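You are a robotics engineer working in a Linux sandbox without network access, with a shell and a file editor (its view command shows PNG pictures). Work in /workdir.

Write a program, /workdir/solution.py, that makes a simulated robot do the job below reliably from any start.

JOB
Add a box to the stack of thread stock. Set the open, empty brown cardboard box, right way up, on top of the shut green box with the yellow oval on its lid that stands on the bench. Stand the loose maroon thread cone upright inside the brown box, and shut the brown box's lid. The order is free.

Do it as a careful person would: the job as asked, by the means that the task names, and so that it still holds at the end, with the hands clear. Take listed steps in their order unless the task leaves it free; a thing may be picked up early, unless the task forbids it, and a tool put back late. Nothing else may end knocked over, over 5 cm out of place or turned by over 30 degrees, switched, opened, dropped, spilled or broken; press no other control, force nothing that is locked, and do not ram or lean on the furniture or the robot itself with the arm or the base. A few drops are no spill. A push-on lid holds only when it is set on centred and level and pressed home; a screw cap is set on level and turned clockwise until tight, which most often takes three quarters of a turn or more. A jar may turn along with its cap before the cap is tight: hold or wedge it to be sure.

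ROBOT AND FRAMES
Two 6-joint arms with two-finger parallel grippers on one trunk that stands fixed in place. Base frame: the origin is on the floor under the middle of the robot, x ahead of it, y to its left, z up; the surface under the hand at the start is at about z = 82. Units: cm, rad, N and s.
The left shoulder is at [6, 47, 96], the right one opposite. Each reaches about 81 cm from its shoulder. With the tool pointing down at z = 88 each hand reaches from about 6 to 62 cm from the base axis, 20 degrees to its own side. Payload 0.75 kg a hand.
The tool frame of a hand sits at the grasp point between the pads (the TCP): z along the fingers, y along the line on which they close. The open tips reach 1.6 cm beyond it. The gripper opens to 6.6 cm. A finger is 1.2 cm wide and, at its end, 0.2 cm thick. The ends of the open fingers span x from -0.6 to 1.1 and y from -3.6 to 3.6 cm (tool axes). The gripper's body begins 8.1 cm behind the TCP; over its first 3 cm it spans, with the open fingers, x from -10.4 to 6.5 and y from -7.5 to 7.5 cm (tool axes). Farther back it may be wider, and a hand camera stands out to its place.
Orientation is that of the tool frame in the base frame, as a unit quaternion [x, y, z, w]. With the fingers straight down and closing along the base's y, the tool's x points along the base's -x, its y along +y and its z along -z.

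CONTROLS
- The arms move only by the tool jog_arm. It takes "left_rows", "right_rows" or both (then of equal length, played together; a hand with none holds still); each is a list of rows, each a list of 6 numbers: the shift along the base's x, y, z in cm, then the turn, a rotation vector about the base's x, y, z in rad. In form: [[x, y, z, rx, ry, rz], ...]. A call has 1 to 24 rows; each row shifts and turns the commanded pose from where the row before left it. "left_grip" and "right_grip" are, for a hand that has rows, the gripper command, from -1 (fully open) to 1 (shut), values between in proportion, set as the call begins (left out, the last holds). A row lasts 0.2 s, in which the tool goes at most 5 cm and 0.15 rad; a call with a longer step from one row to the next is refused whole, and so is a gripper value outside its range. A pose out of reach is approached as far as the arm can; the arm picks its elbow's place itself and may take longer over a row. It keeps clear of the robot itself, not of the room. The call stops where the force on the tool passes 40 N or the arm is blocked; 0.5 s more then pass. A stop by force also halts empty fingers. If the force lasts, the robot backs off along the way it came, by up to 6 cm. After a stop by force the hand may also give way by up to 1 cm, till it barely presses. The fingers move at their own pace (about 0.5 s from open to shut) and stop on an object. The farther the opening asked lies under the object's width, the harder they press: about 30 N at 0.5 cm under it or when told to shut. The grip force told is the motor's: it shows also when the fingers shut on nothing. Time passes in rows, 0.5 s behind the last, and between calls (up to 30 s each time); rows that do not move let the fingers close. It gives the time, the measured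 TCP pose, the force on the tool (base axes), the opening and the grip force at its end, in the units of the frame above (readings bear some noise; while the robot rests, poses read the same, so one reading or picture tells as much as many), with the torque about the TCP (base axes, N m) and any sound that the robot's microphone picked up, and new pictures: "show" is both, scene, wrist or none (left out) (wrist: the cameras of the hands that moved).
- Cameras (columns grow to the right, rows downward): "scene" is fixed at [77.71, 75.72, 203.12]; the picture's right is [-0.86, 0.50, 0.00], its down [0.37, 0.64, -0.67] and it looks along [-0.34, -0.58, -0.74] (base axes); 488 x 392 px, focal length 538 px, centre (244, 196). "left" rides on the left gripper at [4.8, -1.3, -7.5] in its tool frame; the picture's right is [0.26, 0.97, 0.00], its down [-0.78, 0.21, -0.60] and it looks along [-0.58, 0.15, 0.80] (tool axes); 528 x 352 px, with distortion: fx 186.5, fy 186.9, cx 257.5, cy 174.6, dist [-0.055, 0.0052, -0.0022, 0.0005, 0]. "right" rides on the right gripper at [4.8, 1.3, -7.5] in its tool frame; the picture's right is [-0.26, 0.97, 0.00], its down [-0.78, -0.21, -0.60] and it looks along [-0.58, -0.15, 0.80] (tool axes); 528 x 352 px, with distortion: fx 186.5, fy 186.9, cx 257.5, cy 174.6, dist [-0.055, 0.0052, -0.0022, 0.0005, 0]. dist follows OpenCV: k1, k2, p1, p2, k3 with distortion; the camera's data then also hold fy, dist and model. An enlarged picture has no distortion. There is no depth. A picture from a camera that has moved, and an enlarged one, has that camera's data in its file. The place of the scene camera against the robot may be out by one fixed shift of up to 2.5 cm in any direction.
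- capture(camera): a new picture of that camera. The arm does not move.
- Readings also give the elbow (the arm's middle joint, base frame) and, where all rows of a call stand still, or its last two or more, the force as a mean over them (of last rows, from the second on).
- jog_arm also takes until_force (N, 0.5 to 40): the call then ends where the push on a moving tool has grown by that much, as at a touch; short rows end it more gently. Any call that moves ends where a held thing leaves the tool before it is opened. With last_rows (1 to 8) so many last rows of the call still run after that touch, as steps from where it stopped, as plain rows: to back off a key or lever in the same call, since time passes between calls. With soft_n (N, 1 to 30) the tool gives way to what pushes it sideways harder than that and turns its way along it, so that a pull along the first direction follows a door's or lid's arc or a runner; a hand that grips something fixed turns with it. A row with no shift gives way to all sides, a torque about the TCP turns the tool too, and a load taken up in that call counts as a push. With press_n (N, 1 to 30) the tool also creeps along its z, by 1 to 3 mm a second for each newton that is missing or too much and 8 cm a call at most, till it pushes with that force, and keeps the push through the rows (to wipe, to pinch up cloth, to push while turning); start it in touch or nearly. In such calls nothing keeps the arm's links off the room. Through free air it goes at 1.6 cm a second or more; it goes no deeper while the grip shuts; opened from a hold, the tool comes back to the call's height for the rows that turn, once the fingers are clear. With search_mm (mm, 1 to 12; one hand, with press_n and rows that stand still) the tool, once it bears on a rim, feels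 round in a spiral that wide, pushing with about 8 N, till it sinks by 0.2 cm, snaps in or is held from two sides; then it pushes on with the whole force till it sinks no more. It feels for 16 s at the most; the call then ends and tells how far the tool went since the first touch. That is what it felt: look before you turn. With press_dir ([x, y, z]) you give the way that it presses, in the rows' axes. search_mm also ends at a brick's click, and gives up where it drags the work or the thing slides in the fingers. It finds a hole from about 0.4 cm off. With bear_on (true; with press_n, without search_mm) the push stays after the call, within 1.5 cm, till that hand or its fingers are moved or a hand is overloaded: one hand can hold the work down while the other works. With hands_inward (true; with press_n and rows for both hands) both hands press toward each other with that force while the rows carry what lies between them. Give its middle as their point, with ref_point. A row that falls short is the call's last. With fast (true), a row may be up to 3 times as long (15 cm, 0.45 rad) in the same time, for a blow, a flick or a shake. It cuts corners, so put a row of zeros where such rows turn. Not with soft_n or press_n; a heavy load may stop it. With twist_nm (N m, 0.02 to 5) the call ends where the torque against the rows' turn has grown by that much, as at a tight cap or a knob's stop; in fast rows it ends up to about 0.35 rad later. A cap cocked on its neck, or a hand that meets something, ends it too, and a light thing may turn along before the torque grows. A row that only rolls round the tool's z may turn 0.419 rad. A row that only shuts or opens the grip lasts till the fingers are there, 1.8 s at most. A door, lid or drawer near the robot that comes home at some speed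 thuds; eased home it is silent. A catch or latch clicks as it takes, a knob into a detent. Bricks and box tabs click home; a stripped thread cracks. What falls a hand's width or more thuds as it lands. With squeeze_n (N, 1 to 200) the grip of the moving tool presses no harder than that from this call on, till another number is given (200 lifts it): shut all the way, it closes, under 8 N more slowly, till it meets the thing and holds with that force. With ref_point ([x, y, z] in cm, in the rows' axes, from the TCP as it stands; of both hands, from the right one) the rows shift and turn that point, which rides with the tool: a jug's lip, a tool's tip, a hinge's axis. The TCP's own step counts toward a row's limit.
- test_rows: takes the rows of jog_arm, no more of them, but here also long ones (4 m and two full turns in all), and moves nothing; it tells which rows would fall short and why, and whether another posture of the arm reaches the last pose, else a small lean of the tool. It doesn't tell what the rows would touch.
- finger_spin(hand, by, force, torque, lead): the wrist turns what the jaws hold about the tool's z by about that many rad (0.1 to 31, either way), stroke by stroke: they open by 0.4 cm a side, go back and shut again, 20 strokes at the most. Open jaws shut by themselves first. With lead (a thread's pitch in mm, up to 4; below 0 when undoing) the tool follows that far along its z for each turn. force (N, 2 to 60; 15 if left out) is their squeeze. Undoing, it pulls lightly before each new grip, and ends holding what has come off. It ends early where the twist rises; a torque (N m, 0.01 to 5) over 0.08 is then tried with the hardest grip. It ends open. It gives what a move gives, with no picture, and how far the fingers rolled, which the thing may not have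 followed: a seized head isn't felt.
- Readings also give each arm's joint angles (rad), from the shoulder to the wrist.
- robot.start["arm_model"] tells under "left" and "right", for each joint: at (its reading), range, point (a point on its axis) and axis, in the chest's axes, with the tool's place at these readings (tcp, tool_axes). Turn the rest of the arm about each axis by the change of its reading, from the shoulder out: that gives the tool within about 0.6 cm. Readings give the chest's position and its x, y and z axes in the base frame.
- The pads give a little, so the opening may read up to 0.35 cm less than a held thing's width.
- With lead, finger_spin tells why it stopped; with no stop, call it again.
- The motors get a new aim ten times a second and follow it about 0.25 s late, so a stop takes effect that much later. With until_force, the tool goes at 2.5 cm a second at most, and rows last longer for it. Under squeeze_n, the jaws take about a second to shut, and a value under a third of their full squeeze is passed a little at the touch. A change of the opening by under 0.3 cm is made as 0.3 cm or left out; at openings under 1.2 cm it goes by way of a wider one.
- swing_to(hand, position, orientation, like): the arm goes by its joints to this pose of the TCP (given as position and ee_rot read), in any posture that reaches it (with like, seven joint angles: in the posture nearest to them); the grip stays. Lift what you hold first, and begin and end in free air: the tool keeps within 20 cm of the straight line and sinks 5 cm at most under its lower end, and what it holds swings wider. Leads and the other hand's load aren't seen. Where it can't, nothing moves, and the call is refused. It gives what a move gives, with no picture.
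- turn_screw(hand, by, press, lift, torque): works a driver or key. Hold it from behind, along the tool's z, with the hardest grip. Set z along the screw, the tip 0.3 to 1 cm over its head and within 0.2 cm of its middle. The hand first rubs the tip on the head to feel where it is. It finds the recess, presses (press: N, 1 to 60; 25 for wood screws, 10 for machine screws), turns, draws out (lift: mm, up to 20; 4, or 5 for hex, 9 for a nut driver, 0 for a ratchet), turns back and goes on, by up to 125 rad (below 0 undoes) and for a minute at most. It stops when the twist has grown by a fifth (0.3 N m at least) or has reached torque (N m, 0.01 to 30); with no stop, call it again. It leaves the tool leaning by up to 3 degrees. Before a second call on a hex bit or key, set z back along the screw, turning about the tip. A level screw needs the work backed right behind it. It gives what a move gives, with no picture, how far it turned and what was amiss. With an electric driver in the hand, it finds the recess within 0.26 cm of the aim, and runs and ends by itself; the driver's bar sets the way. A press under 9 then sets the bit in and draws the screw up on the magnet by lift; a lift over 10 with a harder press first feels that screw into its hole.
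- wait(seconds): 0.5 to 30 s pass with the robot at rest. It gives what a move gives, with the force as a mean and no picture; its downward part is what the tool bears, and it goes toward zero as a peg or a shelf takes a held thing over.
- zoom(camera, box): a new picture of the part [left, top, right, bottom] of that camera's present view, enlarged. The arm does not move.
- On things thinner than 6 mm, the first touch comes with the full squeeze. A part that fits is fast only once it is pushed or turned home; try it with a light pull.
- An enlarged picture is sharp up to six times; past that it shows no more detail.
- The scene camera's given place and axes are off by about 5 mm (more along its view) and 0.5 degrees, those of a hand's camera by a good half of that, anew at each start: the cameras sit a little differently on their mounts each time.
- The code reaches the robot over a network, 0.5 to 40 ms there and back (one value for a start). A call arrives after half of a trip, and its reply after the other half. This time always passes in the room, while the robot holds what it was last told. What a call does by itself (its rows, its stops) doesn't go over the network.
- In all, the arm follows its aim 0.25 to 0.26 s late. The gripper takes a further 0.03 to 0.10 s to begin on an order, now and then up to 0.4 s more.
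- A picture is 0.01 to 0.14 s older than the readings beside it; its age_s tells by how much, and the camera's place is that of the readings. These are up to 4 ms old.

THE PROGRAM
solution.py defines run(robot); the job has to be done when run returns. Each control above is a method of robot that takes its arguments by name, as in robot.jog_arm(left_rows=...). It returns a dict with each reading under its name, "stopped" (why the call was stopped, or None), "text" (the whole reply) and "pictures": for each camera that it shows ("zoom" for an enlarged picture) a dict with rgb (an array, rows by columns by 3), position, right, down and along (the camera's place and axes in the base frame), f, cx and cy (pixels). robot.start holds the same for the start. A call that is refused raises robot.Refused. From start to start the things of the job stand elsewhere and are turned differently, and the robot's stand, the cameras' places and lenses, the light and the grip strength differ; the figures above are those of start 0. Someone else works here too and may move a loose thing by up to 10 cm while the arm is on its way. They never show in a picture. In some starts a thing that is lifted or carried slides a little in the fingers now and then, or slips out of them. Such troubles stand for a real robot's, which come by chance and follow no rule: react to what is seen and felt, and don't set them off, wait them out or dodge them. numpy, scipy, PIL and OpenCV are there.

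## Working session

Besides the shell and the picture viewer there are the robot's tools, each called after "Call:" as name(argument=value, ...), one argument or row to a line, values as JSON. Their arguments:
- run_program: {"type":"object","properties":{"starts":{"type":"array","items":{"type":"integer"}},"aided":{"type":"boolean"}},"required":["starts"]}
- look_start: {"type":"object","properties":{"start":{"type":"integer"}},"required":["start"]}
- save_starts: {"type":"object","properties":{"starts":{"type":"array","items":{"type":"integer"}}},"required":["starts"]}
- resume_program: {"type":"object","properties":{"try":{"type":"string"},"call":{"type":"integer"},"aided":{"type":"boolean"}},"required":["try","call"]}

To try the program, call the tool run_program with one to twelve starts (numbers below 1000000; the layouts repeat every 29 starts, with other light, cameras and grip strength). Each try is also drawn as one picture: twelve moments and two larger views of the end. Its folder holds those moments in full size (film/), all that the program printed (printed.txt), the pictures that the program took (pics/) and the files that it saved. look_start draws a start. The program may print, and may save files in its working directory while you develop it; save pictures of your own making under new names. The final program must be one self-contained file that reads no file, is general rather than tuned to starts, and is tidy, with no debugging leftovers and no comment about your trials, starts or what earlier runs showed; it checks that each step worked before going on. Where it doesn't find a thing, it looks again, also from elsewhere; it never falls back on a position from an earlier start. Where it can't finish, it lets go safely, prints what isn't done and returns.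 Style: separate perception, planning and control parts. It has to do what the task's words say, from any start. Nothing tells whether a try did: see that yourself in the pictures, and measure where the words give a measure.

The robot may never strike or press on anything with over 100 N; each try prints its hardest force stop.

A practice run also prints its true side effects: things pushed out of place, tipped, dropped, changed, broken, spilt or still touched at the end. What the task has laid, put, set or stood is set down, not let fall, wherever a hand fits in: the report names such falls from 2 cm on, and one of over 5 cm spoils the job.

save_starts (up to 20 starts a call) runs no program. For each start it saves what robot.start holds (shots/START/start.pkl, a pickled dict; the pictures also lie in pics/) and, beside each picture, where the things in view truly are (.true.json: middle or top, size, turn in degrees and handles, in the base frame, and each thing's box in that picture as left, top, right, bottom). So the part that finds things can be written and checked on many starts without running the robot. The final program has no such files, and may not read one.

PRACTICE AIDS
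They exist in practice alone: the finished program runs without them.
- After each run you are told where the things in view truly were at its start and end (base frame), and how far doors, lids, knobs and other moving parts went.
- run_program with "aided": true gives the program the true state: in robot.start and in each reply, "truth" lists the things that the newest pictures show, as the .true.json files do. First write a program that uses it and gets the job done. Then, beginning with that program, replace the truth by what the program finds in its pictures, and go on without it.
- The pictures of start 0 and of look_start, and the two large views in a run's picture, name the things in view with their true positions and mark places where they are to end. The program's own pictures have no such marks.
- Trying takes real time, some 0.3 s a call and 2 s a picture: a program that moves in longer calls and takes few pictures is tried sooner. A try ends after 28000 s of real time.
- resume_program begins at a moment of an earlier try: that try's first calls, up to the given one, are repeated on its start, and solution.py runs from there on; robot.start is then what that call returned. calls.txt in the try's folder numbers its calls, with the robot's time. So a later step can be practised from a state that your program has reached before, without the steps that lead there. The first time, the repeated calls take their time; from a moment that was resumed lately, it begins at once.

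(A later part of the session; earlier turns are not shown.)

Call:
run_program(
  starts=[7,23,6,9,15,8],
  aided=true,
)

```text
start 7: the program ran to its end; ended at 286 s after 250 calls; force stops 0; side effects: none; picture: runs/020_start7/film.png
truly, at the start (base frame, cm): old empty box middle [60.0, -23.8, 86.8], turned -127.0 degrees; top of the Tajuleem box of red thread top [50.0, 0.0, 93.8], turned -90.0 degrees; thread cone middle [39.9, 10.8, 86.4], turned 44.0 degrees; heap box top [60.0, -23.8, 82.3], turned -127.0 degrees; lid middle [64.9, -17.3, 98.0], turned to 110.0 degrees (shut 0.0, open 130.0); thread cone middle [40.0, 2.7, 87.7], turned -90.0 degrees; lid middle [50.0, -0.6, 93.6], turned to -0.0 degrees (shut 0.0, open 130.0); thread cone middle [40.0, -2.4, 87.7], turned -53.0 degrees; Tajuleem box of red thread middle [50.0, 0.0, 87.7], turned -90.0 degrees
truly, at the end (base frame, cm): old empty box middle [50.7, 0.3, 98.6], turned -89.0 degrees; thread cone middle [50.2, -0.6, 98.5], turned 84.0 degrees; lid middle [50.6, 12.0, 106.8], turned to 151.6 degrees (shut 0.0, open 130.0)
truly, parts that move: lid turns from 0 (shut) to 130 (open) degrees: 110 at the start, 110 to 110 on the way, 110 at the end; lid turns from 0 (shut) to 130 (open) degrees: -0 at the start, -0 to -0 on the way, -0 at the end; lid turns from 0 (shut) to 130 (open) degrees: 110 at the start, 110 to 151.6 on the way, 151.6 at the end; sample drawer slides from 0 (shut) to 320 (open) mm: 0 at the start, 0 to 0 on the way, 0 at the end; lid turns from 0 (shut) to 130 (open) degrees: 110 at the start, 110 to 110 on the way, 110 at the end; lid turns from 0 (shut) to 130 (open) degrees: 110 at the start, 110 to 110 on the way, 110 at the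 end; lid turns from 0 (shut) to 130 (open) degrees: 110 at the start, 110 to 110 on the way, 110 at the end; lid turns from 0 (shut) to 130 (open) degrees: 110 at the start, 110 to 110 on the way, 110 at the end
Done.

start 23: the program ran to its end; ended at 365 s after 343 calls; force stops 0; side effects: none; picture: runs/020_start23/film.png
truly, at the start (base frame, cm): old empty box middle [55.9, -29.6, 86.8], turned 127.0 degrees; top of the Tajuleem box of red thread top [50.0, 0.0, 93.8], turned -90.0 degrees; thread cone middle [56.4, 20.2, 86.4], turned 10.0 degrees; heap box top [55.9, -29.6, 82.3], turned 127.0 degrees; lid middle [60.8, -36.2, 98.0], turned to 110.0 degrees (shut 0.0, open 130.0); index card middle [60.5, 48.5, 82.1], turned -90.0 degrees; lid middle [50.0, -0.6, 93.6], turned to -0.0 degrees (shut 0.0, open 130.0); nail brush middle [62.0, 64.0, 83.7], turned -90.0 degrees; thread cone middle [40.0, 2.6, 87.7], turned -90.0 degrees; fresh shade label middle [69.5, 48.5, 82.2], turned -90.0 degrees; label backing card middle [69.5, 48.5, 82.1], turned 180.0 degrees; shop scale tare button middle [74.7, 56.0, 88.4], slid to -0.0 (shut 0.0, open 0.2); Tajuleem box of red thread middle [50.0, 0.0, 87.7], turned -90.0 degrees; supplies drawer middle [49.7, 50.0, 70.2], slid to 0.0 (shut 0.0, open 32.0)
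truly, at the end (base frame, cm): old empty box middle [50.5, 0.8, 98.6], turned -91.0 degrees; thread cone middle [50.6, -1.4, 98.5], turned 21.0 degrees; heap box top [50.5, 0.8, 94.1], turned -91.0 degrees; lid middle [50.5, 0.3, 103.6], turned to -0.0 degrees (shut 0.0, open 130.0); index card middle [60.5, 48.5, 82.1], turned -90.0 degrees; rubber stamp middle [61.0, 33.0, 85.9], turned -90.0 degrees
truly, parts that move: lid turns from 0 (shut) to 130 (open) degrees: 110 at the start, 110 to 110 on the way, 110 at the end; lid turns from 0 (shut) to 130 (open) degrees: -0 at the start, -0 to -0 on the way, -0 at the end; shop scale tare button slides from 0 (shut) to 2 (open) mm: -0 at the start, -0 to -0 on the way, -0 at the end; supplies drawer slides from 0 (shut) to 320 (open) mm: 0 at the start, 0 to 0 on the way, 0 at the end; lid turns from 0 (shut) to 130 (open) degrees: 110 at the start, -0 to 110.7 on the way, -0 at the end; sample drawer slides from 0 (shut) to 320 (open) mm: 0 at the start, 0 to 0 on the way, 0 at the end; stationery drawer slides from 0 (shut) to 320 (open) mm: 0 at the start, 0 to 0 on the way, 0 at the end; lid turns from 0 (shut) to 130 (open) degrees: 110 at the start, 110 to 110 on the way, 110 at the end
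Setback: the left arm stopped: stopped in row 6 (left hand): the held thing left the tool; the commanded pose is now the measured one
Setback: the inside of the box is out of reach
Done.

start 6: the program ran to its end; ended at 287 s after 246 calls; force stops 0; side effects: none; picture: runs/020_start6/film.png
truly, at the start (base frame, cm): old empty box middle [61.6, -18.1, 86.8], turned 155.0 degrees; top of the Tajuleem box of red thread top [45.0, 5.0, 93.8], turned -90.0 degrees; thread cone middle [55.7, 15.6, 86.4], turned -116.0 degrees; lid middle [69.0, -21.6, 98.0], turned to 110.0 degrees (shut 0.0, open 130.0); lid middle [45.0, 4.4, 93.6], turned to -0.0 degrees (shut 0.0, open 130.0); Tajuleem box of red thread middle [45.0, 5.0, 87.7], turned -90.0 degrees
truly, at the end (base frame, cm): old empty box middle [44.8, 5.5, 98.6], turned -92.0 degrees; lid middle [44.7, 5.0, 103.6], turned to -0.0 degrees (shut 0.0, open 130.0); rubber stamp middle [56.0, 38.0, 85.9], turned -90.0 degrees; index card middle [55.5, 53.5, 82.1], turned -90.0 degrees; nail brush middle [57.0, 69.0, 83.7], turned -90.0 degrees; stationery drawer middle [44.6, -43.0, 70.2], slid to 0.0 (shut 0.0, open 32.0)
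truly, parts that move: lid turns from 0 (shut) to 130 (open) degrees: 110 at the start, 110 to 110 on the way, 110 at the end; lid turns from 0 (shut) to 130 (open) degrees: -0 at the start, -0 to -0 on the way, -0 at the end; lid turns from 0 (shut) to 130 (open) degrees: 110 at the start, -0 to 110.4 on the way, -0 at the end; stationery drawer slides from 0 (shut) to 320 (open) mm: 0 at the start, 0 to 0 on the way, 0 at the end; sample drawer slides from 0 (shut) to 320 (open) mm: 0 at the start, 0 to 0 on the way, 0 at the end; lid turns from 0 (shut) to 130 (open) degrees: -0 at the start, -0 to -0 on the way, -0 at the end; lid turns from 0 (shut) to 130 (open) degrees: 110 at the start, 110 to 110 on the way, 110 at the end; lid turns from 0 (shut) to 130 (open) degrees: 110 at the start, 110 to 110 on the way, 110 at the end
Done.

start 9: the program ran to its end; ended at 239 s after 209 calls; force stops 0; side effects: none; picture: runs/020_start9/film.png
truly, at the start (base frame, cm): old empty box middle [46.8, -18.6, 86.8], turned 151.0 degrees; top of the Tajuleem box of red thread top [45.0, 5.0, 93.8], turned -90.0 degrees; thread cone middle [35.2, 23.4, 86.4], turned -122.0 degrees; heap box top [46.8, -18.6, 82.3], turned 151.0 degrees; lid middle [53.9, -22.6, 98.0], turned to 110.0 degrees (shut 0.0, open 130.0); lid middle [45.0, 4.4, 93.6], turned to -0.0 degrees (shut 0.0, open 130.0); Tajuleem box of red thread middle [45.0, 5.0, 87.7], turned -90.0 degrees; rubber stamp middle [56.0, 38.0, 85.9], turned -90.0 degrees; index card middle [55.5, 53.5, 82.1], turned -90.0 degrees
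truly, at the end (base frame, cm): old empty box middle [44.8, 5.4, 98.6], turned -89.0 degrees; lid middle [44.8, 4.9, 103.6], turned to -0.0 degrees (shut 0.0, open 130.0); index card middle [55.5, 53.5, 82.1], turned -90.0 degrees; rubber stamp middle [56.0, 38.0, 85.9], turned -90.0 degrees; stationery drawer middle [44.6, -43.0, 70.2], slid to 0.0 (shut 0.0, open 32.0)
truly, parts that move: lid turns from 0 (shut) to 130 (open) degrees: 110 at the start, 110 to 110 on the way, 110 at the end; lid turns from 0 (shut) to 130 (open) degrees: -0 at the start, -0 to -0 on the way, -0 at the end; lid turns from 0 (shut) to 130 (open) degrees: 110 at the start, -0 to 110.3 on the way, -0 at the end; stationery drawer slides from 0 (shut) to 320 (open) mm: 0 at the start, 0 to 0 on the way, 0 at the end; sample drawer slides from 0 (shut) to 320 (open) mm: 0 at the start, 0 to 0 on the way, 0 at the end; lid turns from 0 (shut) to 130 (open) degrees: 110 at the start, 110 to 110 on the way, 110 at the end; lid turns from 0 (shut) to 130 (open) degrees: 110 at the start, 110 to 110 on the way, 110 at the end; lid turns from 0 (shut) to 130 (open) degrees: 110 at the start, 110 to 110 on the way, 110 at the end
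Done.

start 15: the program ran to its end; ended at 273 s after 198 calls; force stops 0; side effects: none; picture: runs/020_start15/film.png
truly, at the start (base frame, cm): old empty box middle [54.9, -22.8, 86.8], turned -116.0 degrees; top of the Tajuleem box of red thread top [50.0, 5.0, 93.8], turned -90.0 degrees; thread cone middle [43.1, 16.1, 86.4], turned -73.0 degrees; heap box top [54.9, -22.8, 82.3], turned -116.0 degrees; lid middle [58.4, -15.5, 98.0], turned to 110.0 degrees (shut 0.0, open 130.0); thread cone middle [40.0, 2.5, 87.7], turned -53.0 degrees; lid middle [50.0, 4.4, 93.6], turned to -0.0 degrees (shut 0.0, open 130.0); rubber stamp middle [61.0, 38.0, 85.9], turned -90.0 degrees
truly, at the end (base frame, cm): old empty box middle [45.5, 4.9, 98.6], turned -90.0 degrees; thread cone middle [44.1, 32.7, 86.4], turned -48.0 degrees; lid middle [45.5, 13.1, 109.8], turned to 110.1 degrees (shut 0.0, open 130.0); rubber stamp middle [61.0, 38.0, 85.9], turned -90.0 degrees; index card middle [60.5, 53.5, 82.1], turned -90.0 degrees
truly, parts that move: lid turns from 0 (shut) to 130 (open) degrees: 110 at the start, 110 to 110 on the way, 110 at the end; lid turns from 0 (shut) to 130 (open) degrees: -0 at the start, -0 to -0 on the way, -0 at the end; lid turns from 0 (shut) to 130 (open) degrees: 110 at the start, 110 to 110.1 on the way, 110.1 at the end; sample drawer slides from 0 (shut) to 320 (open) mm: 0 at the start, 0 to 0 on the way, 0 at the end; lid turns from 0 (shut) to 130 (open) degrees: 110 at the start, 110 to 110 on the way, 110 at the end; lid turns from 0 (shut) to 130 (open) degrees: 110 at the start, 110 to 110 on the way, 110 at the end; lid turns from 0 (shut) to 130 (open) degrees: 110 at the start, 110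 to 110 on the way, 110 at the end; lid turns from 0 (shut) to 130 (open) degrees: 110 at the start, 110 to 110 on the way, 110 at the end
Setback: the inside of the box is out of reach
Setback: the inside of the box is out of reach
Setback: the inside of the box is out of reach
Setback: the inside of the box is out of reach
Not done: the cone does not stand in the brown box; the lid is not shut.

start 8: the program ran to its end; ended at 325 s after 295 calls; force stops 0; side effects: none; picture: runs/020_start8/film.png
truly, at the start (base frame, cm): old empty box middle [51.0, -26.9, 86.8], turned 125.0 degrees; top of the Tajuleem box of red thread top [45.0, 0.0, 93.8], turned -90.0 degrees; thread cone middle [35.1, 27.8, 86.4], turned 19.0 degrees; heap box top [51.0, -26.9, 82.3], turned 125.0 degrees; lid middle [55.7, -33.6, 98.0], turned to 110.0 degrees (shut 0.0, open 130.0); lid middle [45.0, -0.6, 93.6], turned to -0.0 degrees (shut 0.0, open 130.0); index card middle [55.5, 48.5, 82.1], turned -90.0 degrees; Tajuleem box of red thread middle [45.0, 0.0, 87.7], turned -90.0 degrees
truly, at the end (base frame, cm): old empty box middle [44.6, 0.4, 98.6], turned -89.0 degrees; top of the Tajuleem box of red thread top [45.0, 0.0, 93.8], turned -90.0 degrees; thread cone middle [43.9, -2.2, 98.5], turned 13.0 degrees; heap box top [44.6, 0.4, 94.1], turned -89.0 degrees; lid middle [44.6, -0.1, 103.6], turned to -0.0 degrees (shut 0.0, open 130.0); index card middle [55.5, 48.5, 82.1], turned -90.0 degrees; rubber stamp middle [56.0, 33.0, 85.9], turned -90.0 degrees; nail brush middle [57.0, 64.0, 83.7], turned -90.0 degrees; stationery drawer middle [44.6, -48.0, 70.2], slid to 0.0 (shut 0.0, open 32.0)
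truly, parts that move: lid turns from 0 (shut) to 130 (open) degrees: 110 at the start, 110 to 110 on the way, 110 at the end; lid turns from 0 (shut) to 130 (open) degrees: -0 at the start, -0 to -0 on the way, -0 at the end; supplies drawer slides from 0 (shut) to 320 (open) mm: 0 at the start, 0 to 0 on the way, 0 at the end; lid turns from 0 (shut) to 130 (open) degrees: 110 at the start, -0 to 111 on the way, -0 at the end; stationery drawer slides from 0 (shut) to 320 (open) mm: 0 at the start, 0 to 0 on the way, 0 at the end; sample drawer slides from 0 (shut) to 320 (open) mm: 0 at the start, 0 to 0 on the way, 0 at the end; lid turns from 0 (shut) to 130 (open) degrees: 110.3 at the start, 110.3 to 110.3 on the way, 110.3 at the end; lid turns from 0 (shut) to 130 (open) degrees: 110.3 at the start, 110.3 to 110.3 on the way, 110.3 at the end
Done.
```

```bash
cd /workdir/runs; awk '/put_cone/{f=1} f' 020_start7/trace.txt | cut -c1-170 | head -70
```

```text
121 put_cone B/G[-0.8 -7.2 -0. ] y1 t0 C/B[-28.1   6.9  -8.7] t1 L111 maxtilt 2
121   plan spot [ 1.2 -3. ] turn 70 lean 34 room [ 1.7  1.1  0.8  1.2  1.4  0.5 -0.8]
129   fit37 B wrist 0.42/77 s1 t2.0 d[-0.6 -0.8 -0.4] err[ 1.  -0.3 -0.4] y1 t*0 
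129       -> left err [ 1.3 -0.1 -0.1] y0 skew [ 2.  -0.5 -0.4]
129   plan spot [ 1.9 -3. ] turn 70 lean 34 room [ 1.6  1.   0.8  1.2  1.4  0.6 -0.8]
132   fit38 C wrist 0.55/61 s0 t10.9 d[-0.  -0.1 -0.3] err[ 0.6 -0.9  0.4] y0 t*17 
132   check_cone tip [-0.2 -0.3  4.8] W3.72 lean 33
133   fit39 B wrist 0.45/56 s1 t0.8 d[ 0.2 -0.2  0.3] err[ 1.4 -0.3  0.2] y0 t*0 
133       -> left err [ 1.3 -0.4  0.1] y0 skew [ 1.4  0.1 -0.6]
133   plan spot [ 1.  -1.4] turn 71 lean 32 room [ 1.1  0.5  0.2  0.7  1.   0.7 -0. ]
139   fit40 B wrist 0.47/50 s0 t0.2 d[-0.1 -0.1  0.1] err[ 1.3 -0.5  0.2] y0 t*0 
139       -> left err [ 1.3 -0.5  0.2] y0 skew [ 1.4 -0.  -0.7]
153   set_down True at -0.0 stretch 55.5 lean 34
155   grip left -0.36 -> 4.53 | B/G[-0.9 -7.3 -0. ] y0 t0 C/B[ 0.8 -0.6 -0.1] t1 L135 => B/G[-1.  -7.4 -0. ] y0 t0 C/B[ 0.9 -0.5 -0.1] t0 L135
168   creep drift 2.5 [-0.2  0.5  2.3]
169 look_inside B/G[-1.  -7.4 -0. ] y0 t0 C/B[ 0.9 -0.5 -0.1] t0 L135 maxtilt 3
173   grip right -1.00 -> 6.6
176   fit41 B wrist 0.57/101 s3 t1.6 d[-1.3 -0.1 -0.7] err[ 0.3 -0.7 -0.5] y1 t*0 
176       -> right err [ 0.6 -0.5 -0.3] y1 skew [-1.2 -2.6  1.4]
177   fit42 C wrist 0.55/74 s1 t0.3 d[0.2 0.1 0.4] err[-0.  -0.5 -0. ] y0 t*0 
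177   fit43 C wrist 0.47/74 s5 t95.6 d[10.   0.6  1.5] err[ 1.2 -0.4 -1.5] y0 t*0 
179   fit44 G scene 0.58/174 s0 t0.2 d[-0.  -0.1 -0. ] err[ 1.7  0.6 -0. ] y0 t*0 
180   fit45 B scene 0.39/167 s2 t0.2 d[ 1.2  0.8 -0. ] err[1.7 0.2 0. ] y1 t*0 
180   refresh lid 0 off [-0.7 -7.3 11.8] yaw 1
180 square_up B/G[-1.  -7.4 -0. ] y0 t0 C/B[ 0.9 -0.5 -0.1] t0 L135 maxtilt 0
181   grip left -1.00 -> 6.6
185   fit46 B wrist 0.57/75 s5 t3.7 d[-1.2 -1.2  1.1] err[ 0.3 -1.   1.1] y0 t*0 
185       -> left err [ 0.1 -0.8  0.2] y1 skew [0.  3.4 0.3]
207   fit47 G scene 0.56/172 s0 t0.0 d[ 0. -0. -0.] err[ 1.7  0.5 -0. ] y0 t*0 
208   fit48 B scene 0.60/133 s6 t0.2 d[ 2.3  1.7 -0. ] err[1.7 0.5 0. ] y-0 t*0 
208   refresh lid 0 off [-1.5  0.7 11.8] yaw 1
208 square_up B/G[-1.4  0.7 -0. ] y1 t0 C/B[ 0.9 -0.6 -0.1] t0 L135 maxtilt 0
209   grip left -1.00 -> 6.6
215   fit49 B wrist 0.50/45 s6 t4.7 d[-2.2 -0.6 -1.1] err[-0.2 -0.3 -1.1] y-1 t*0 
215       -> left err [ 0.3 -0.5 -0.6] y-0 skew [-2.4 -0.7  1. ]
230   fit50 G scene 0.64/172 s0 t0.1 d[-0. -0. -0.] err[ 1.7  0.5 -0. ] y0 t*0 
231   fit51 B scene 0.53/133 s6 t0.3 d[ 1.4 -2.4  0. ] err[1.8 0.6 0.1] y2 t*0 
231   refresh lid 0 off [ 3.4  0.7 11.8] yaw -1
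231 square_up B/G[ 3.5  0.6 -0. ] y-2 t0 C/B[ 0.9 -0.5 -0.1] t0 L152 maxtilt 0
232   grip right -1.00 -> 6.6
234   fit52 B wrist 0.61/44 s2 t1.6 d[-1.2 -0.5  0.6] err[ 0.5 -0.   0.6] y3 t*0 
234       -> right err [ 0.7 -0.1  0.3] y2 skew [-2.7 -1.8  0.2]
249   fit53 G scene 0.64/172 s0 t0.1 d[-0.  0. -0.] err[ 1.7  0.5 -0. ] y0 t*0 
250   fit54 B scene 0.57/134 s2 t0.3 d[ 1.1  1.1 -0. ] err[1.7 0.6 0. ] y-1 t*0 
250   refresh lid 0 off [-0.4  0.8 11.8] yaw 0
250 END B/G[-0.3  0.7 -0. ] y1 t0 C/B[ 0.9 -0.5 -0.1] t0 L152 maxtilt 0 cpu 33
```

View /workdir/runs/020_start7/film.png

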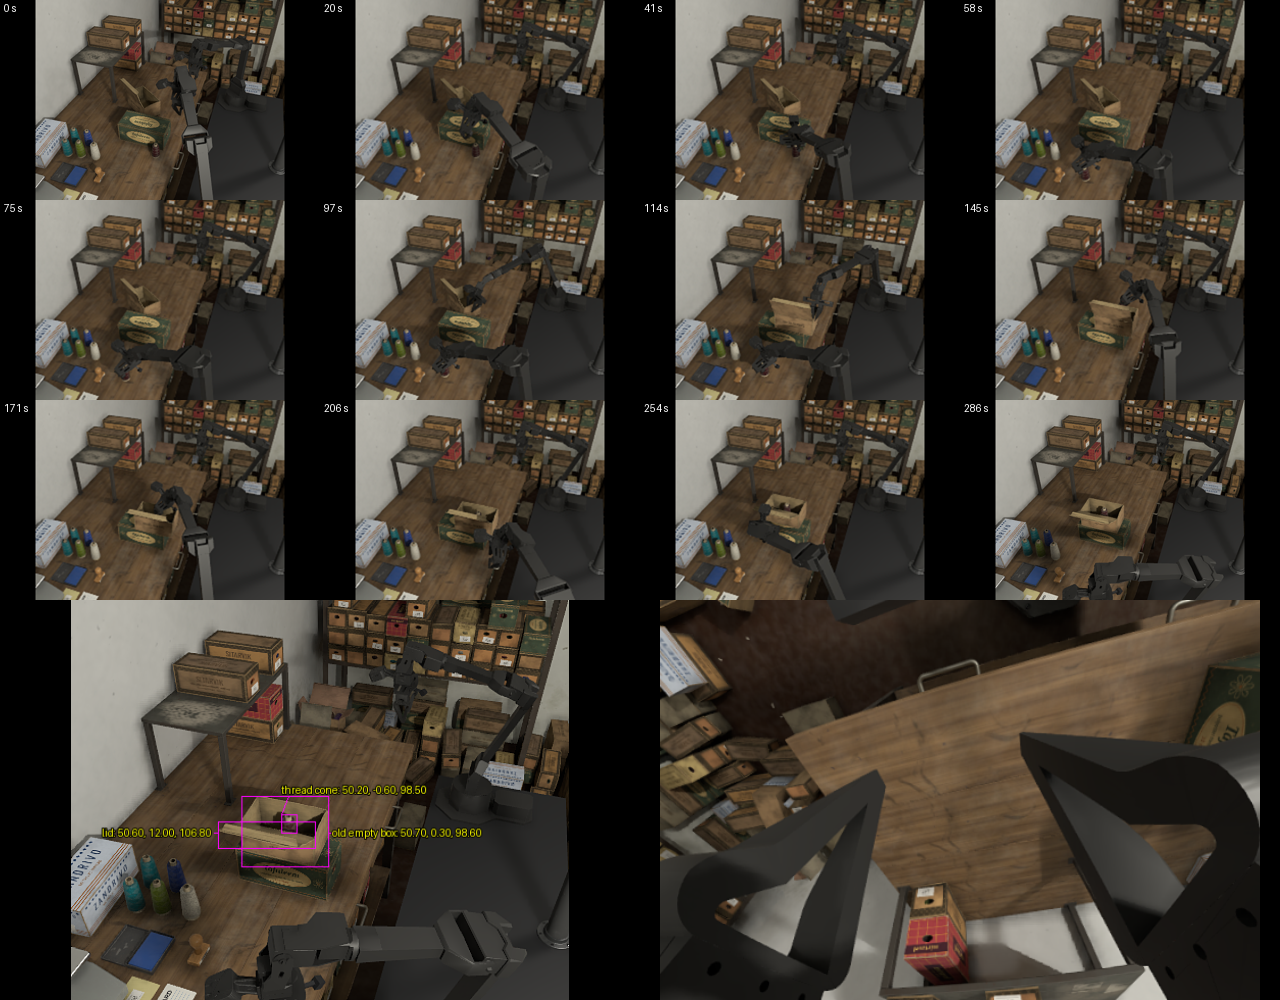

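```bash
cd /workdir/runs; grep -vE "fit[0-9]+ G|^ *[0-9]+ +-> " 020_start7/trace.txt | cut -c1-150 | head -48
```

```text
  0 survey B/G[ 23.8  10.  -11.8] y-37 t0 C/B[-15.5 -36.9  -0.4] t0 L110 maxtilt 0
  5   fit03 B scene 0.42/196 s0 t0.0 d[ 5.2  4.1 -0. ] err[2.2 0.9 0. ] y0 t*0 sweep
  6   fit04 B scene 0.30/171 s0 t0.1 d[ -8.1 -20.6   0. ] err[-11.2  32.2   0.1] y49 t*0 sweep
  7   fit05 B scene 0.51/196 s0 t0.1 d[-0.   0.1 -0. ] err[2.2 0.9 0. ] y0 t*0 sweep
  7 take_cone B/G[ 23.8  10.  -11.8] y-37 t0 C/B[-15.5 -36.9  -0.4] t0 L110 maxtilt 0
  8   grip left -1.00 -> 6.6
 11   fit07 C wrist 0.62/54 s0 t0.3 d[-10.4 -12.1  -0.1] err[ 1.7  0.1 -0.1] y0 t*0 
 11   loading ((-1.3, -7.5), 25, 4.3)
 13   fit08 C wrist 0.61/74 s1 t2.1 d[-1.1 -0.2 -0. ] err[ 0.5 -0.  -0.1] y0 t*0 
 16   fit09 C wrist 0.61/74 s1 t1.7 d[-0.  -0.7 -0.3] err[ 0.3 -0.6 -0.4] y0 t*0 
 21   fit10 C wrist 0.59/74 s0 t1.2 d[-0.1 -0.3 -0.2] err[ 0.1 -0.9 -0.3] y0 t*0 
 21   fit11 C wrist 0.40/71 s6 t99.6 d[ 6.6 -7.1 -1.5] err[  3.3 -12.   -4.3] y0 t*0 
 24   fit12 C wrist 0.58/74 s0 t1.2 d[-0.1  0.2 -0.2] err[-0.  -0.8 -0.2] y0 t*0 
 24   fit13 C wrist 0.42/71 s4 t97.9 d[ 7.1 -8.5 -1.2] err[  3.6 -13.6  -3.9] y0 t*0 
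 26   fit14 C wrist 0.62/74 s0 t1.0 d[ 0.1  0.  -0.2] err[-0.  -0.8 -0.2] y0 t*0 
 28   fit15 C wrist 0.60/74 s0 t1.3 d[ 0.1  0.1 -0.1] err[ 0.  -0.8 -0.2] y0 t*0 
 29   grip left 1.00 -> 3.84 | B/G[ 23.8  10.  -11.8] y-37 t0 C/B[-15.5 -36.9  -0.4] t0 L110 => B/G[ 23.8  10.  -11.8] y-37 t0 C/B[-15.5 -37.   -0.4] 
 31   creep drift 1.7 [ 0.4 -0.3  1.6]
 32   fit16 C wrist 0.43/52 s1 t0.5 d[ 0.1 -0.2  0.5] err[ 0.3 -0.9  3.1] y0 t*0 
 32   check_cone tip [-0.1 -0.2  3.6] W3.32 lean 25
 36   fit17 C wrist 0.37/55 s0 t1.3 d[-1.  -0.2  0.1] err[-0.3 -0.5  3.8] y0 t*4 
 36   check_cone tip [0.8 0.4 3.4] W3.25 lean 25
 36 stand_cone B/G[ 23.8  10.  -11.8] y-37 t0 C/B[-34.8 -41.1   0. ] t4 L110 maxtilt 0
 39   fit18 C wrist 0.31/50 s2 t5.9 d[ 0.7 -0.1 -0.6] err[ 0.3 -1.   3.2] y0 t*4 
 39   check_cone tip [0.8 0.4 3.4] W3.25 lean 25
 44   set_down True at 3.9 stretch 40.4 lean 26
 46   grip left -1.00 -> 6.54 | B/G[ 23.8  10.  -11.8] y-37 t0 C/B[-35.6 -40.3  -0.4] t4 L110 => B/G[ 23.8  10.  -11.8] y-37 t0 C/B[-35.5 -40.6  -0.4]
 55   creep drift 1.9 [0.  0.  1.8]
 55 take_cone B/G[ 23.8  10.  -11.8] y-37 t0 C/B[-35.5 -40.6  -0.4] t0 L110 maxtilt 0
 56   grip left -1.00 -> 6.54
 58   fit19 C wrist 0.61/77 s1 t1.7 d[ 1.7  1.7 -0.1] err[ 1.6  0.9 -0.2] y0 t*0 
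 61   fit20 C wrist 0.66/74 s1 t2.4 d[-0.6 -0.9 -0. ] err[ 0.8 -0.  -0.1] y0 t*0 
 63   fit21 C wrist 0.64/74 s1 t2.0 d[ 0.  -0.2 -0.1] err[ 0.7 -0.4 -0.2] y0 t*0 
 68   fit22 C wrist 0.62/74 s0 t1.1 d[-0.2 -0.1 -0. ] err[ 0.5 -0.6 -0.1] y0 t*0 
 71   fit23 C wrist 0.65/74 s0 t1.1 d[-0.1  0.   0.1] err[ 0.4 -0.7  0. ] y0 t*0 
 72   grip left 1.00 -> 3.84
 74   creep drift 1.6 [0.1 0.1 1.6]
 75   fit24 C wrist 0.62/59 s1 t4.6 d[-0.   0.1 -0.1] err[ 0.8 -0.6 -0.1] y0 t*0 
 75   check_cone tip [ 0.  -0.2  4.3] W3.84 lean 29
 76   fit25 C wrist 0.66/59 s1 t7.3 d[-0.1  0.  -0.1] err[ 0.9 -0.6 -0.2] y0 t*0 
 76   check_cone tip [-0.1 -0.2  4.4] W3.84 lean 32
 78   fit27 B scene 0.54/171 s0 t0.1 d[-0. -0. -0.] err[1.9 0.4 0. ] y0 t*0 
 78   refresh lid 110 off [23.9 10.   0. ] yaw -37
 78 take_box B/G[ 23.8  10.  -11.8] y-37 t0 C/B[-35.5 -40.8   2.2] t1 L110 maxtilt 0
 79   grip right -1.00 -> 6.6 | B/G[ 23.8  10.  -11.8] y-37 t0 C/B[-35.5 -40.8   2.2] t1 L110 => B/G[ 23.8  10.  -11.8] y-37 t0 C/B[-35.6 -40.7   2.3]
 81   fit28 B wrist 0.66/184 s2 t2.4 d[-1.9  0.1 -0.2] err[ 0.1  0.3 -0.1] y-1 t*0 
 84   fit29 B wrist 0.62/103 s1 t0.2 d[ 0.1 -0.4  0.1] err[ 0.4 -0.5  0.1] y0 t*0 
 85   grip right -0.27 -> 4.19 | B/G[ 23.8  10.  -11.8] y-37 t0 C/B[-35.5 -40.6   2.5] t0 L110 => B/G[ 23.8  10.  -11.8] y-37 t0 C/B[-35.5 -40.6   2.6
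```

```bash
cd /workdir/runs; for s in 15 23; do echo == $s; grep -vE "fit[0-9]+ |^ *[0-9]+ +-> " 020_start$s/trace.txt | cut -c1-160 ; done
```

```text
== 15
  0 survey  maxtilt 0
  6 take_cone  maxtilt 0
  7   grip left -1.00 -> 6.6
 10   loading ((0.0, -4.5), 15, 4.3)
 32   grip left 1.00 -> 3.77 | B/G[ 27.8   4.9 -11.8] y-26 t0 C/B[-37.6 -21.3  -0.4] t0 L110 => B/G[ 27.8   4.9 -11.8] y-26 t0 C/B[-37.8 -21.3  -0.4] t0 L110
 34   creep drift 2.5 [ 0.4 -0.2  2.4]
 35   check_cone tip [-0.  -0.1  4.2] W3.77 lean 12
 40   check_cone tip [-0.1 -0.2  4.4] W3.77 lean 13
 42   refresh lid 110 off [28.2  5.   0. ] yaw -26
 42 take_box B/G[ 27.8   4.9 -11.8] y-26 t0 C/B[-45.5 -34.4   3.2] t2 L110 maxtilt 0
 43   grip right -1.00 -> 6.6
 49   grip right -0.27 -> 4.2
 58   grip right 1.00 -> 0.2 | B/G[ 27.8   4.9 -11.8] y-26 t0 C/B[-45.4 -34.4   3.1] t2 L110 => B/G[ 28.    5.2 -11.8] y-26 t0 C/B[-45.5 -34.7   3.1] t2 L110
 58 put_box B/G[ 28.    5.2 -11.8] y-26 t0 C/B[-45.5 -34.7   3.1] t2 L110 maxtilt 0
 75   set_down True at 0.1 stretch 53.7 lean 41
 77   grip right -0.27 -> 4.2 | B/G[ 0.1 -4.5  0.1] y0 t0 C/B[-28.2  -1.6  -8.9] t2 L110 => B/G[ 0.1 -4.5 -0. ] y0 t0 C/B[-28.2  -1.6  -8.8] t2 L110
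 82   creep drift 1.9 [ 0.3  0.1 -1.9]
 87   check_cone tip [ 0.  -0.1  4.2] W3.77 lean 12
 89   refresh lid 110 off [-0.  -4.7 11.8] yaw -0
 89 put_cone B/G[ 0.1 -4.5 -0. ] y0 t0 C/B[-28.2  -1.6  -8.9] t2 L110 maxtilt 2
 89   plan spot [ 1.6 -2. ] turn 20 lean 14 room [2.1 1.6 1.6 1.8 1.6 1.4 1. ]
 94   plan spot [ 1.6 -2. ] turn 20 lean 14 room [1.9 1.4 1.5 1.6 1.4 1.2 0.9]
 99   check_cone tip [ 0.2 -0.1  4.1] W3.77 lean 13
101 SETBACK the inside of the box is out of reach
101 recover B/G[ 0.1 -4.5 -0. ] y0 t0 C/B[  3.3 -16.5  12.1] t14 L110 maxtilt 0
102   grip right -0.27 -> 4.2
108   check_cone tip [-0.1 -0.2  4.3] W3.77 lean 13
110   refresh lid 110 off [-0.1 -4.7 11.8] yaw 0
110 put_cone B/G[ 0.1 -4.5 -0. ] y0 t0 C/B[-28.1  -1.8  -7.8] t1 L110 maxtilt 0
110   plan spot [ 1.8 -1.9] turn 20 lean 15 room [2.1 1.6 1.5 1.8 1.6 1.3 1. ]
114   plan spot [ 1.6 -2. ] turn 20 lean 15 room [1.6 1.2 1.3 1.5 1.2 1.  0.7]
117   check_cone tip [ 0.2 -0.1  4.1] W3.77 lean 13
120 SETBACK the inside of the box is out of reach
120 recover B/G[ 0.1 -4.5 -0. ] y0 t0 C/B[  3.2 -16.2  12.2] t16 L110 maxtilt 0
121   grip right -0.27 -> 4.2
127   check_cone tip [-0.1 -0.2  4.3] W3.77 lean 14
129   refresh lid 110 off [-0.1 -4.7 11.8] yaw 0
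129 put_cone B/G[ 0.1 -4.5 -0. ] y0 t0 C/B[-28.   -1.6  -8. ] t1 L110 maxtilt 0
129   plan spot [ 1.9 -1.9] turn 20 lean 15 room [2.1 1.6 1.5 1.8 1.6 1.2 1. ]
134   plan spot [ 1.6 -2. ] turn 20 lean 16 room [1.7 1.2 1.3 1.5 1.2 1.  0.8]
139   check_cone tip [ 0.2 -0.1  4.1] W3.77 lean 13
141 SETBACK the inside of the box is out of reach
141 recover B/G[ 0.1 -4.5 -0. ] y0 t0 C/B[  3.4 -16.   12.4] t16 L110 maxtilt 0
142   grip right -0.27 -> 4.2
148   check_cone tip [ 0.  -0.2  4.3] W3.77 lean 13
150   refresh lid 110 off [-0.1 -4.7 11.8] yaw 0
150 put_cone B/G[ 0.1 -4.5 -0. ] y0 t0 C/B[-28.1  -1.5  -8. ] t1 L110 maxtilt 0
150   plan spot [ 1.7 -2. ] turn 20 lean 15 room [2.1 1.6 1.5 1.8 1.6 1.4 1. ]
154   plan spot [ 1.6 -2. ] turn 20 lean 15 room [1.9 1.4 1.4 1.6 1.4 1.2 0.9]
157   check_cone tip [ 0.2 -0.2  4.2] W3.77 lean 13
160 SETBACK the inside of the box is out of reach
160 let_go B/G[ 0.1 -4.5 -0. ] y0 t0 C/B[  2.9 -16.2  12.7] t14 L110 maxtilt 0
160 stand_cone B/G[ 0.1 -4.5 -0. ] y0 t0 C/B[  2.9 -16.2  12.7] t14 L110 maxtilt 0
168   check_cone tip [-0.1 -0.3  4.4] W3.77 lean 14
181   set_down True at -0.2 stretch 37.9 lean 16
183   grip left -1.00 -> 6.6 | B/G[ 0.1 -4.5 -0. ] y0 t0 C/B[-27.7  -1.2 -12.2] t3 L110 => B/G[ 0.1 -4.5 -0. ] y0 t0 C/B[-27.8  -1.4 -12.2] t0 L110
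192   creep drift 2.0 [-0.1 -0.3  1.9]
192 recover B/G[ 0.1 -4.5 -0. ] y0 t0 C/B[-27.8  -1.4 -12.2] t0 L110 maxtilt 0
193   grip left -1.00 -> 6.6
198   grip right -0.27 -> 4.2
198 END B/G[ 0.1 -4.5 -0. ] y0 t0 C/B[-27.8  -1.4 -12.2] t0 L110 maxtilt 0 cpu 39
== 23
  0 survey B/G[ 29.6   5.9 -11.8] y-143 t0 C/B[ 39.5 -30.4  -0.4] t0 L110 maxtilt 0
  6 take_cone B/G[ 29.6   5.9 -11.8] y-143 t0 C/B[ 39.5 -30.4  -0.4] t0 L110 maxtilt 0
  7   grip left -1.00 -> 6.6
 10   loading ((-1.3, -7.5), 25, 4.3)
 25   grip left 1.00 -> 3.84 | B/G[ 29.6   5.9 -11.8] y-143 t0 C/B[ 39.5 -30.4  -0.4] t0 L110 => B/G[ 29.6   5.9 -11.8] y-143 t0 C/B[ 39.5 -30.6  -0.4] t0 L110
 27   creep drift 2.1 [ 0.1 -0.   2.1]
 28   check_cone tip [ 0.7 -0.1  5.5] W3.91 lean 21
 28 stand_cone B/G[ 29.6   5.9 -11.8] y-143 t0 C/B[ 39.9 -30.5  -0.4] t0 L110 maxtilt 0
 29   STOPPED stopped in row 6 (left hand): the held thing left the tool; the commanded pose is now the measured one
 29 SETBACK the left arm stopped: stopped in row 6 (left hand): the held thing left the tool; the commanded pose is now the measured one
 29 recover B/G[ 29.6   5.9 -11.8] y-143 t0 C/B[ 39.3 -30.7  -0.4] t0 L110 maxtilt 0
 30   grip left -1.00 -> 6.58
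 35   grip right -0.27 -> 4.21
 35 take_cone B/G[ 29.6   5.9 -11.8] y-143 t0 C/B[ 39.3 -30.7  -0.4] t0 L110 maxtilt 0
 36   grip left -1.00 -> 6.58
 52   grip left 1.00 -> 3.82 | B/G[ 29.6   5.9 -11.8] y-143 t0 C/B[ 39.3 -30.7  -0.4] t0 L110 => B/G[ 29.6   5.9 -11.8] y-143 t0 C/B[ 39.4 -30.8  -0.4] t0 L110
 54   creep drift 2.5 [0.3 0.1 2.5]
 55   check_cone tip [ 0.1 -0.3  4.3] W3.82 lean 26
 59   check_cone tip [-0.2 -0.5  4.6] W3.82 lean 29
 61   refresh lid 110 off [29.7  5.8  0. ] yaw 36
 61 take_box B/G[ 29.6   5.9 -11.8] y-143 t0 C/B[ 52.  -27.3   3.9] t3 L110 maxtilt 0
 62   grip right -1.00 -> 6.6 | B/G[ 29.6   5.9 -11.8] y-143 t0 C/B[ 52.  -27.3   3.9] t3 L110 => B/G[ 29.6   5.9 -11.8] y-143 t0 C/B[ 52.  -27.3   3.8] t3 L110
 68   grip right -0.27 -> 4.21
 78   grip right 1.00 -> 0.21 | B/G[ 29.6   5.9 -11.8] y-143 t0 C/B[ 52.1 -27.1   3.8] t3 L110 => B/G[ 29.6   5.9 -11.7] y-143 t1 C/B[ 52.1 -27.1   3.7] t3 L110
 78 put_box B/G[ 29.6   5.9 -11.7] y-143 t1 C/B[ 52.1 -27.1   3.7] t3 L110 maxtilt 1
 97   set_down True at -0.3 stretch 42.6 lean 11
 99   grip right -0.27 -> 4.21 | B/G[ 29.2   0.2 -11.7] y-110 t1 C/B[ 23.4 -52.7   3.7] t3 L110 => B/G[ 29.2   0.3 -11.8] y-110 t0 C/B[ 23.5 -52.6   3.8] t3 L11
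103   creep drift 2.0 [0.3 0.  2. ]
106   check_cone tip [-0.4 -0.6  4.7] W3.82 lean 31
108   refresh lid 110 off [29.4  0.2  0. ] yaw 69
108 take_box B/G[ 29.2   0.3 -11.8] y-110 t0 C/B[ 23.5 -52.6   3.8] t3 L110 maxtilt 2
109   grip right -1.00 -> 6.6
118   grip right -0.27 -> 4.21
127   grip right 1.00 -> 0.21 | B/G[ 29.2   0.3 -11.8] y-110 t0 C/B[ 23.5 -52.6   3.9] t3 L110 => B/G[ 29.7   0.1 -11.8] y-110 t0 C/B[ 23.5 -53.2   3.9] t3 L110
127 put_box B/G[ 29.7   0.1 -11.8] y-110 t0 C/B[ 23.5 -53.2   3.9] t3 L110 maxtilt 0
152   set_down True at -0.1 stretch 51.0 lean 38
154   grip right -0.27 -> 4.23 | B/G[-1.  -7.6  0.4] y-4 t4 C/B[-27.5   1.9  -8.3] t3 L111 => B/G[-1.  -7.2 -0. ] y-3 t0 C/B[-27.4   2.   -7.9] t3 L111
159   creep drift 2.0 [ 0.1 -0.1  2. ]
163   check_cone tip [-0.5 -0.5  4.6] W3.82 lean 33
165   refresh lid 110 off [-0.7 -7.3 11.8] yaw -2
165 put_cone B/G[-1.  -7.2 -0. ] y-3 t0 C/B[-27.4   2.   -7.9] t3 L111 maxtilt 4
165 SETBACK the inside of the box is out of reach
165 recover B/G[-1.  -7.2 -0. ] y-3 t0 C/B[-27.4   2.   -7.9] t3 L111 maxtilt 0
166   grip right -0.27 -> 4.23
167   check_cone tip [-0.6 -0.6  4.7] W3.82 lean 35
167 stand_cone B/G[-1.  -7.2 -0. ] y-3 t0 C/B[-27.4   2.   -7.9] t3 L111 maxtilt 0
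169   check_cone tip [-0.6 -0.6  4.6] W3.82 lean 35
185   set_down True at -0.3 stretch 36.1 lean 36
187   grip left -1.00 -> 6.6 | B/G[-1.  -7.2 -0. ] y-3 t0 C/B[-27.5   2.8 -12.1] t8 L111 => B/G[-1.  -7.2 -0. ] y-3 t0 C/B[-28.    3.  -12.2] t0 L111
196   creep drift 2.1 [ 0.2 -0.3  2.1]
196 take_cone B/G[-1.  -7.2 -0. ] y-3 t0 C/B[-28.    3.  -12.2] t0 L111 maxtilt 0
197   grip left -1.00 -> 6.6
213   grip left 1.00 -> 3.82 | B/G[-1.  -7.2 -0. ] y-3 t0 C/B[-28.    3.  -12.2] t0 L111 => B/G[-1.  -7.2 -0. ] y-3 t0 C/B[-28.1   3.  -12.2] t0 L111
215   creep drift 1.5 [0.1 0.2 1.5]
216   check_cone tip [ 0.1 -0.2  4.4] W3.82 lean 27
217   check_cone tip [ 0.  -0.2  4.4] W3.82 lean 29
219   refresh lid 110 off [-0.7 -7.3 11.8] yaw -3
219 put_cone B/G[-1.  -7.2 -0. ] y-3 t0 C/B[-28.3   2.9 -10. ] t1 L111 maxtilt 0
219   plan spot [ 2.5 -0. ] turn 50 lean 28 room [2.  1.  0.4 0.6 1.1 0.7 0.3]
225   plan spot [ 2.5 -0. ] turn 50 lean 28 room [1.9 0.8 0.3 0.6 1.  0.6 0.3]
227   check_cone tip [ 0.5 -0.1  3.7] W3.70 lean 30
228   plan spot [ 2.2 -0. ] turn 50 lean 29 room [1.4 0.6 0.4 1.1 1.  0.7 0.2]
248   set_down True at 1.1 stretch 55.6 lean 31
250   grip left -0.36 -> 4.51 | B/G[-1.  -7.2 -0. ] y-3 t0 C/B[ 2.3  0.1 -0.2] t0 L111 => B/G[-1.  -7.2 -0. ] y-3 t0 C/B[ 2.2  0.1 -0.1] t0 L111
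262   creep drift 2.7 [-0.4  0.5  2.1]
263 look_inside B/G[-1.  -7.2 -0. ] y-3 t0 C/B[ 2.2  0.1 -0.1] t0 L111 maxtilt 0
264   grip left -1.00 -> 6.6
274   refresh lid 110 off [-0.7 -7.3 11.8] yaw -3
274 shut_lid B/G[-1.  -7.2 -0. ] y-3 t0 C/B[ 2.2  0.1 -0.1] t0 L111 maxtilt 0
275   grip left 1.00 -> 0.0
280   grip right -1.00 -> 6.6
308   set_down True at 0.6 stretch 52.7 lean 55
318   refresh lid 0 off [-1.2 -7.3 11.8] yaw -3
318 square_up B/G[-1.3 -7.2 -0. ] y-2 t0 C/B[ 2.2  0.2 -0.1] t0 L-0 maxtilt 0
319   grip right -1.00 -> 6.6
343   refresh lid 0 off [-0.7  0.5 11.8] yaw -1
343 END B/G[-0.8  0.5 -0. ] y-1 t0 C/B[ 2.2  0.1 -0.1] t0 L-0 maxtilt 0 cpu 43
```

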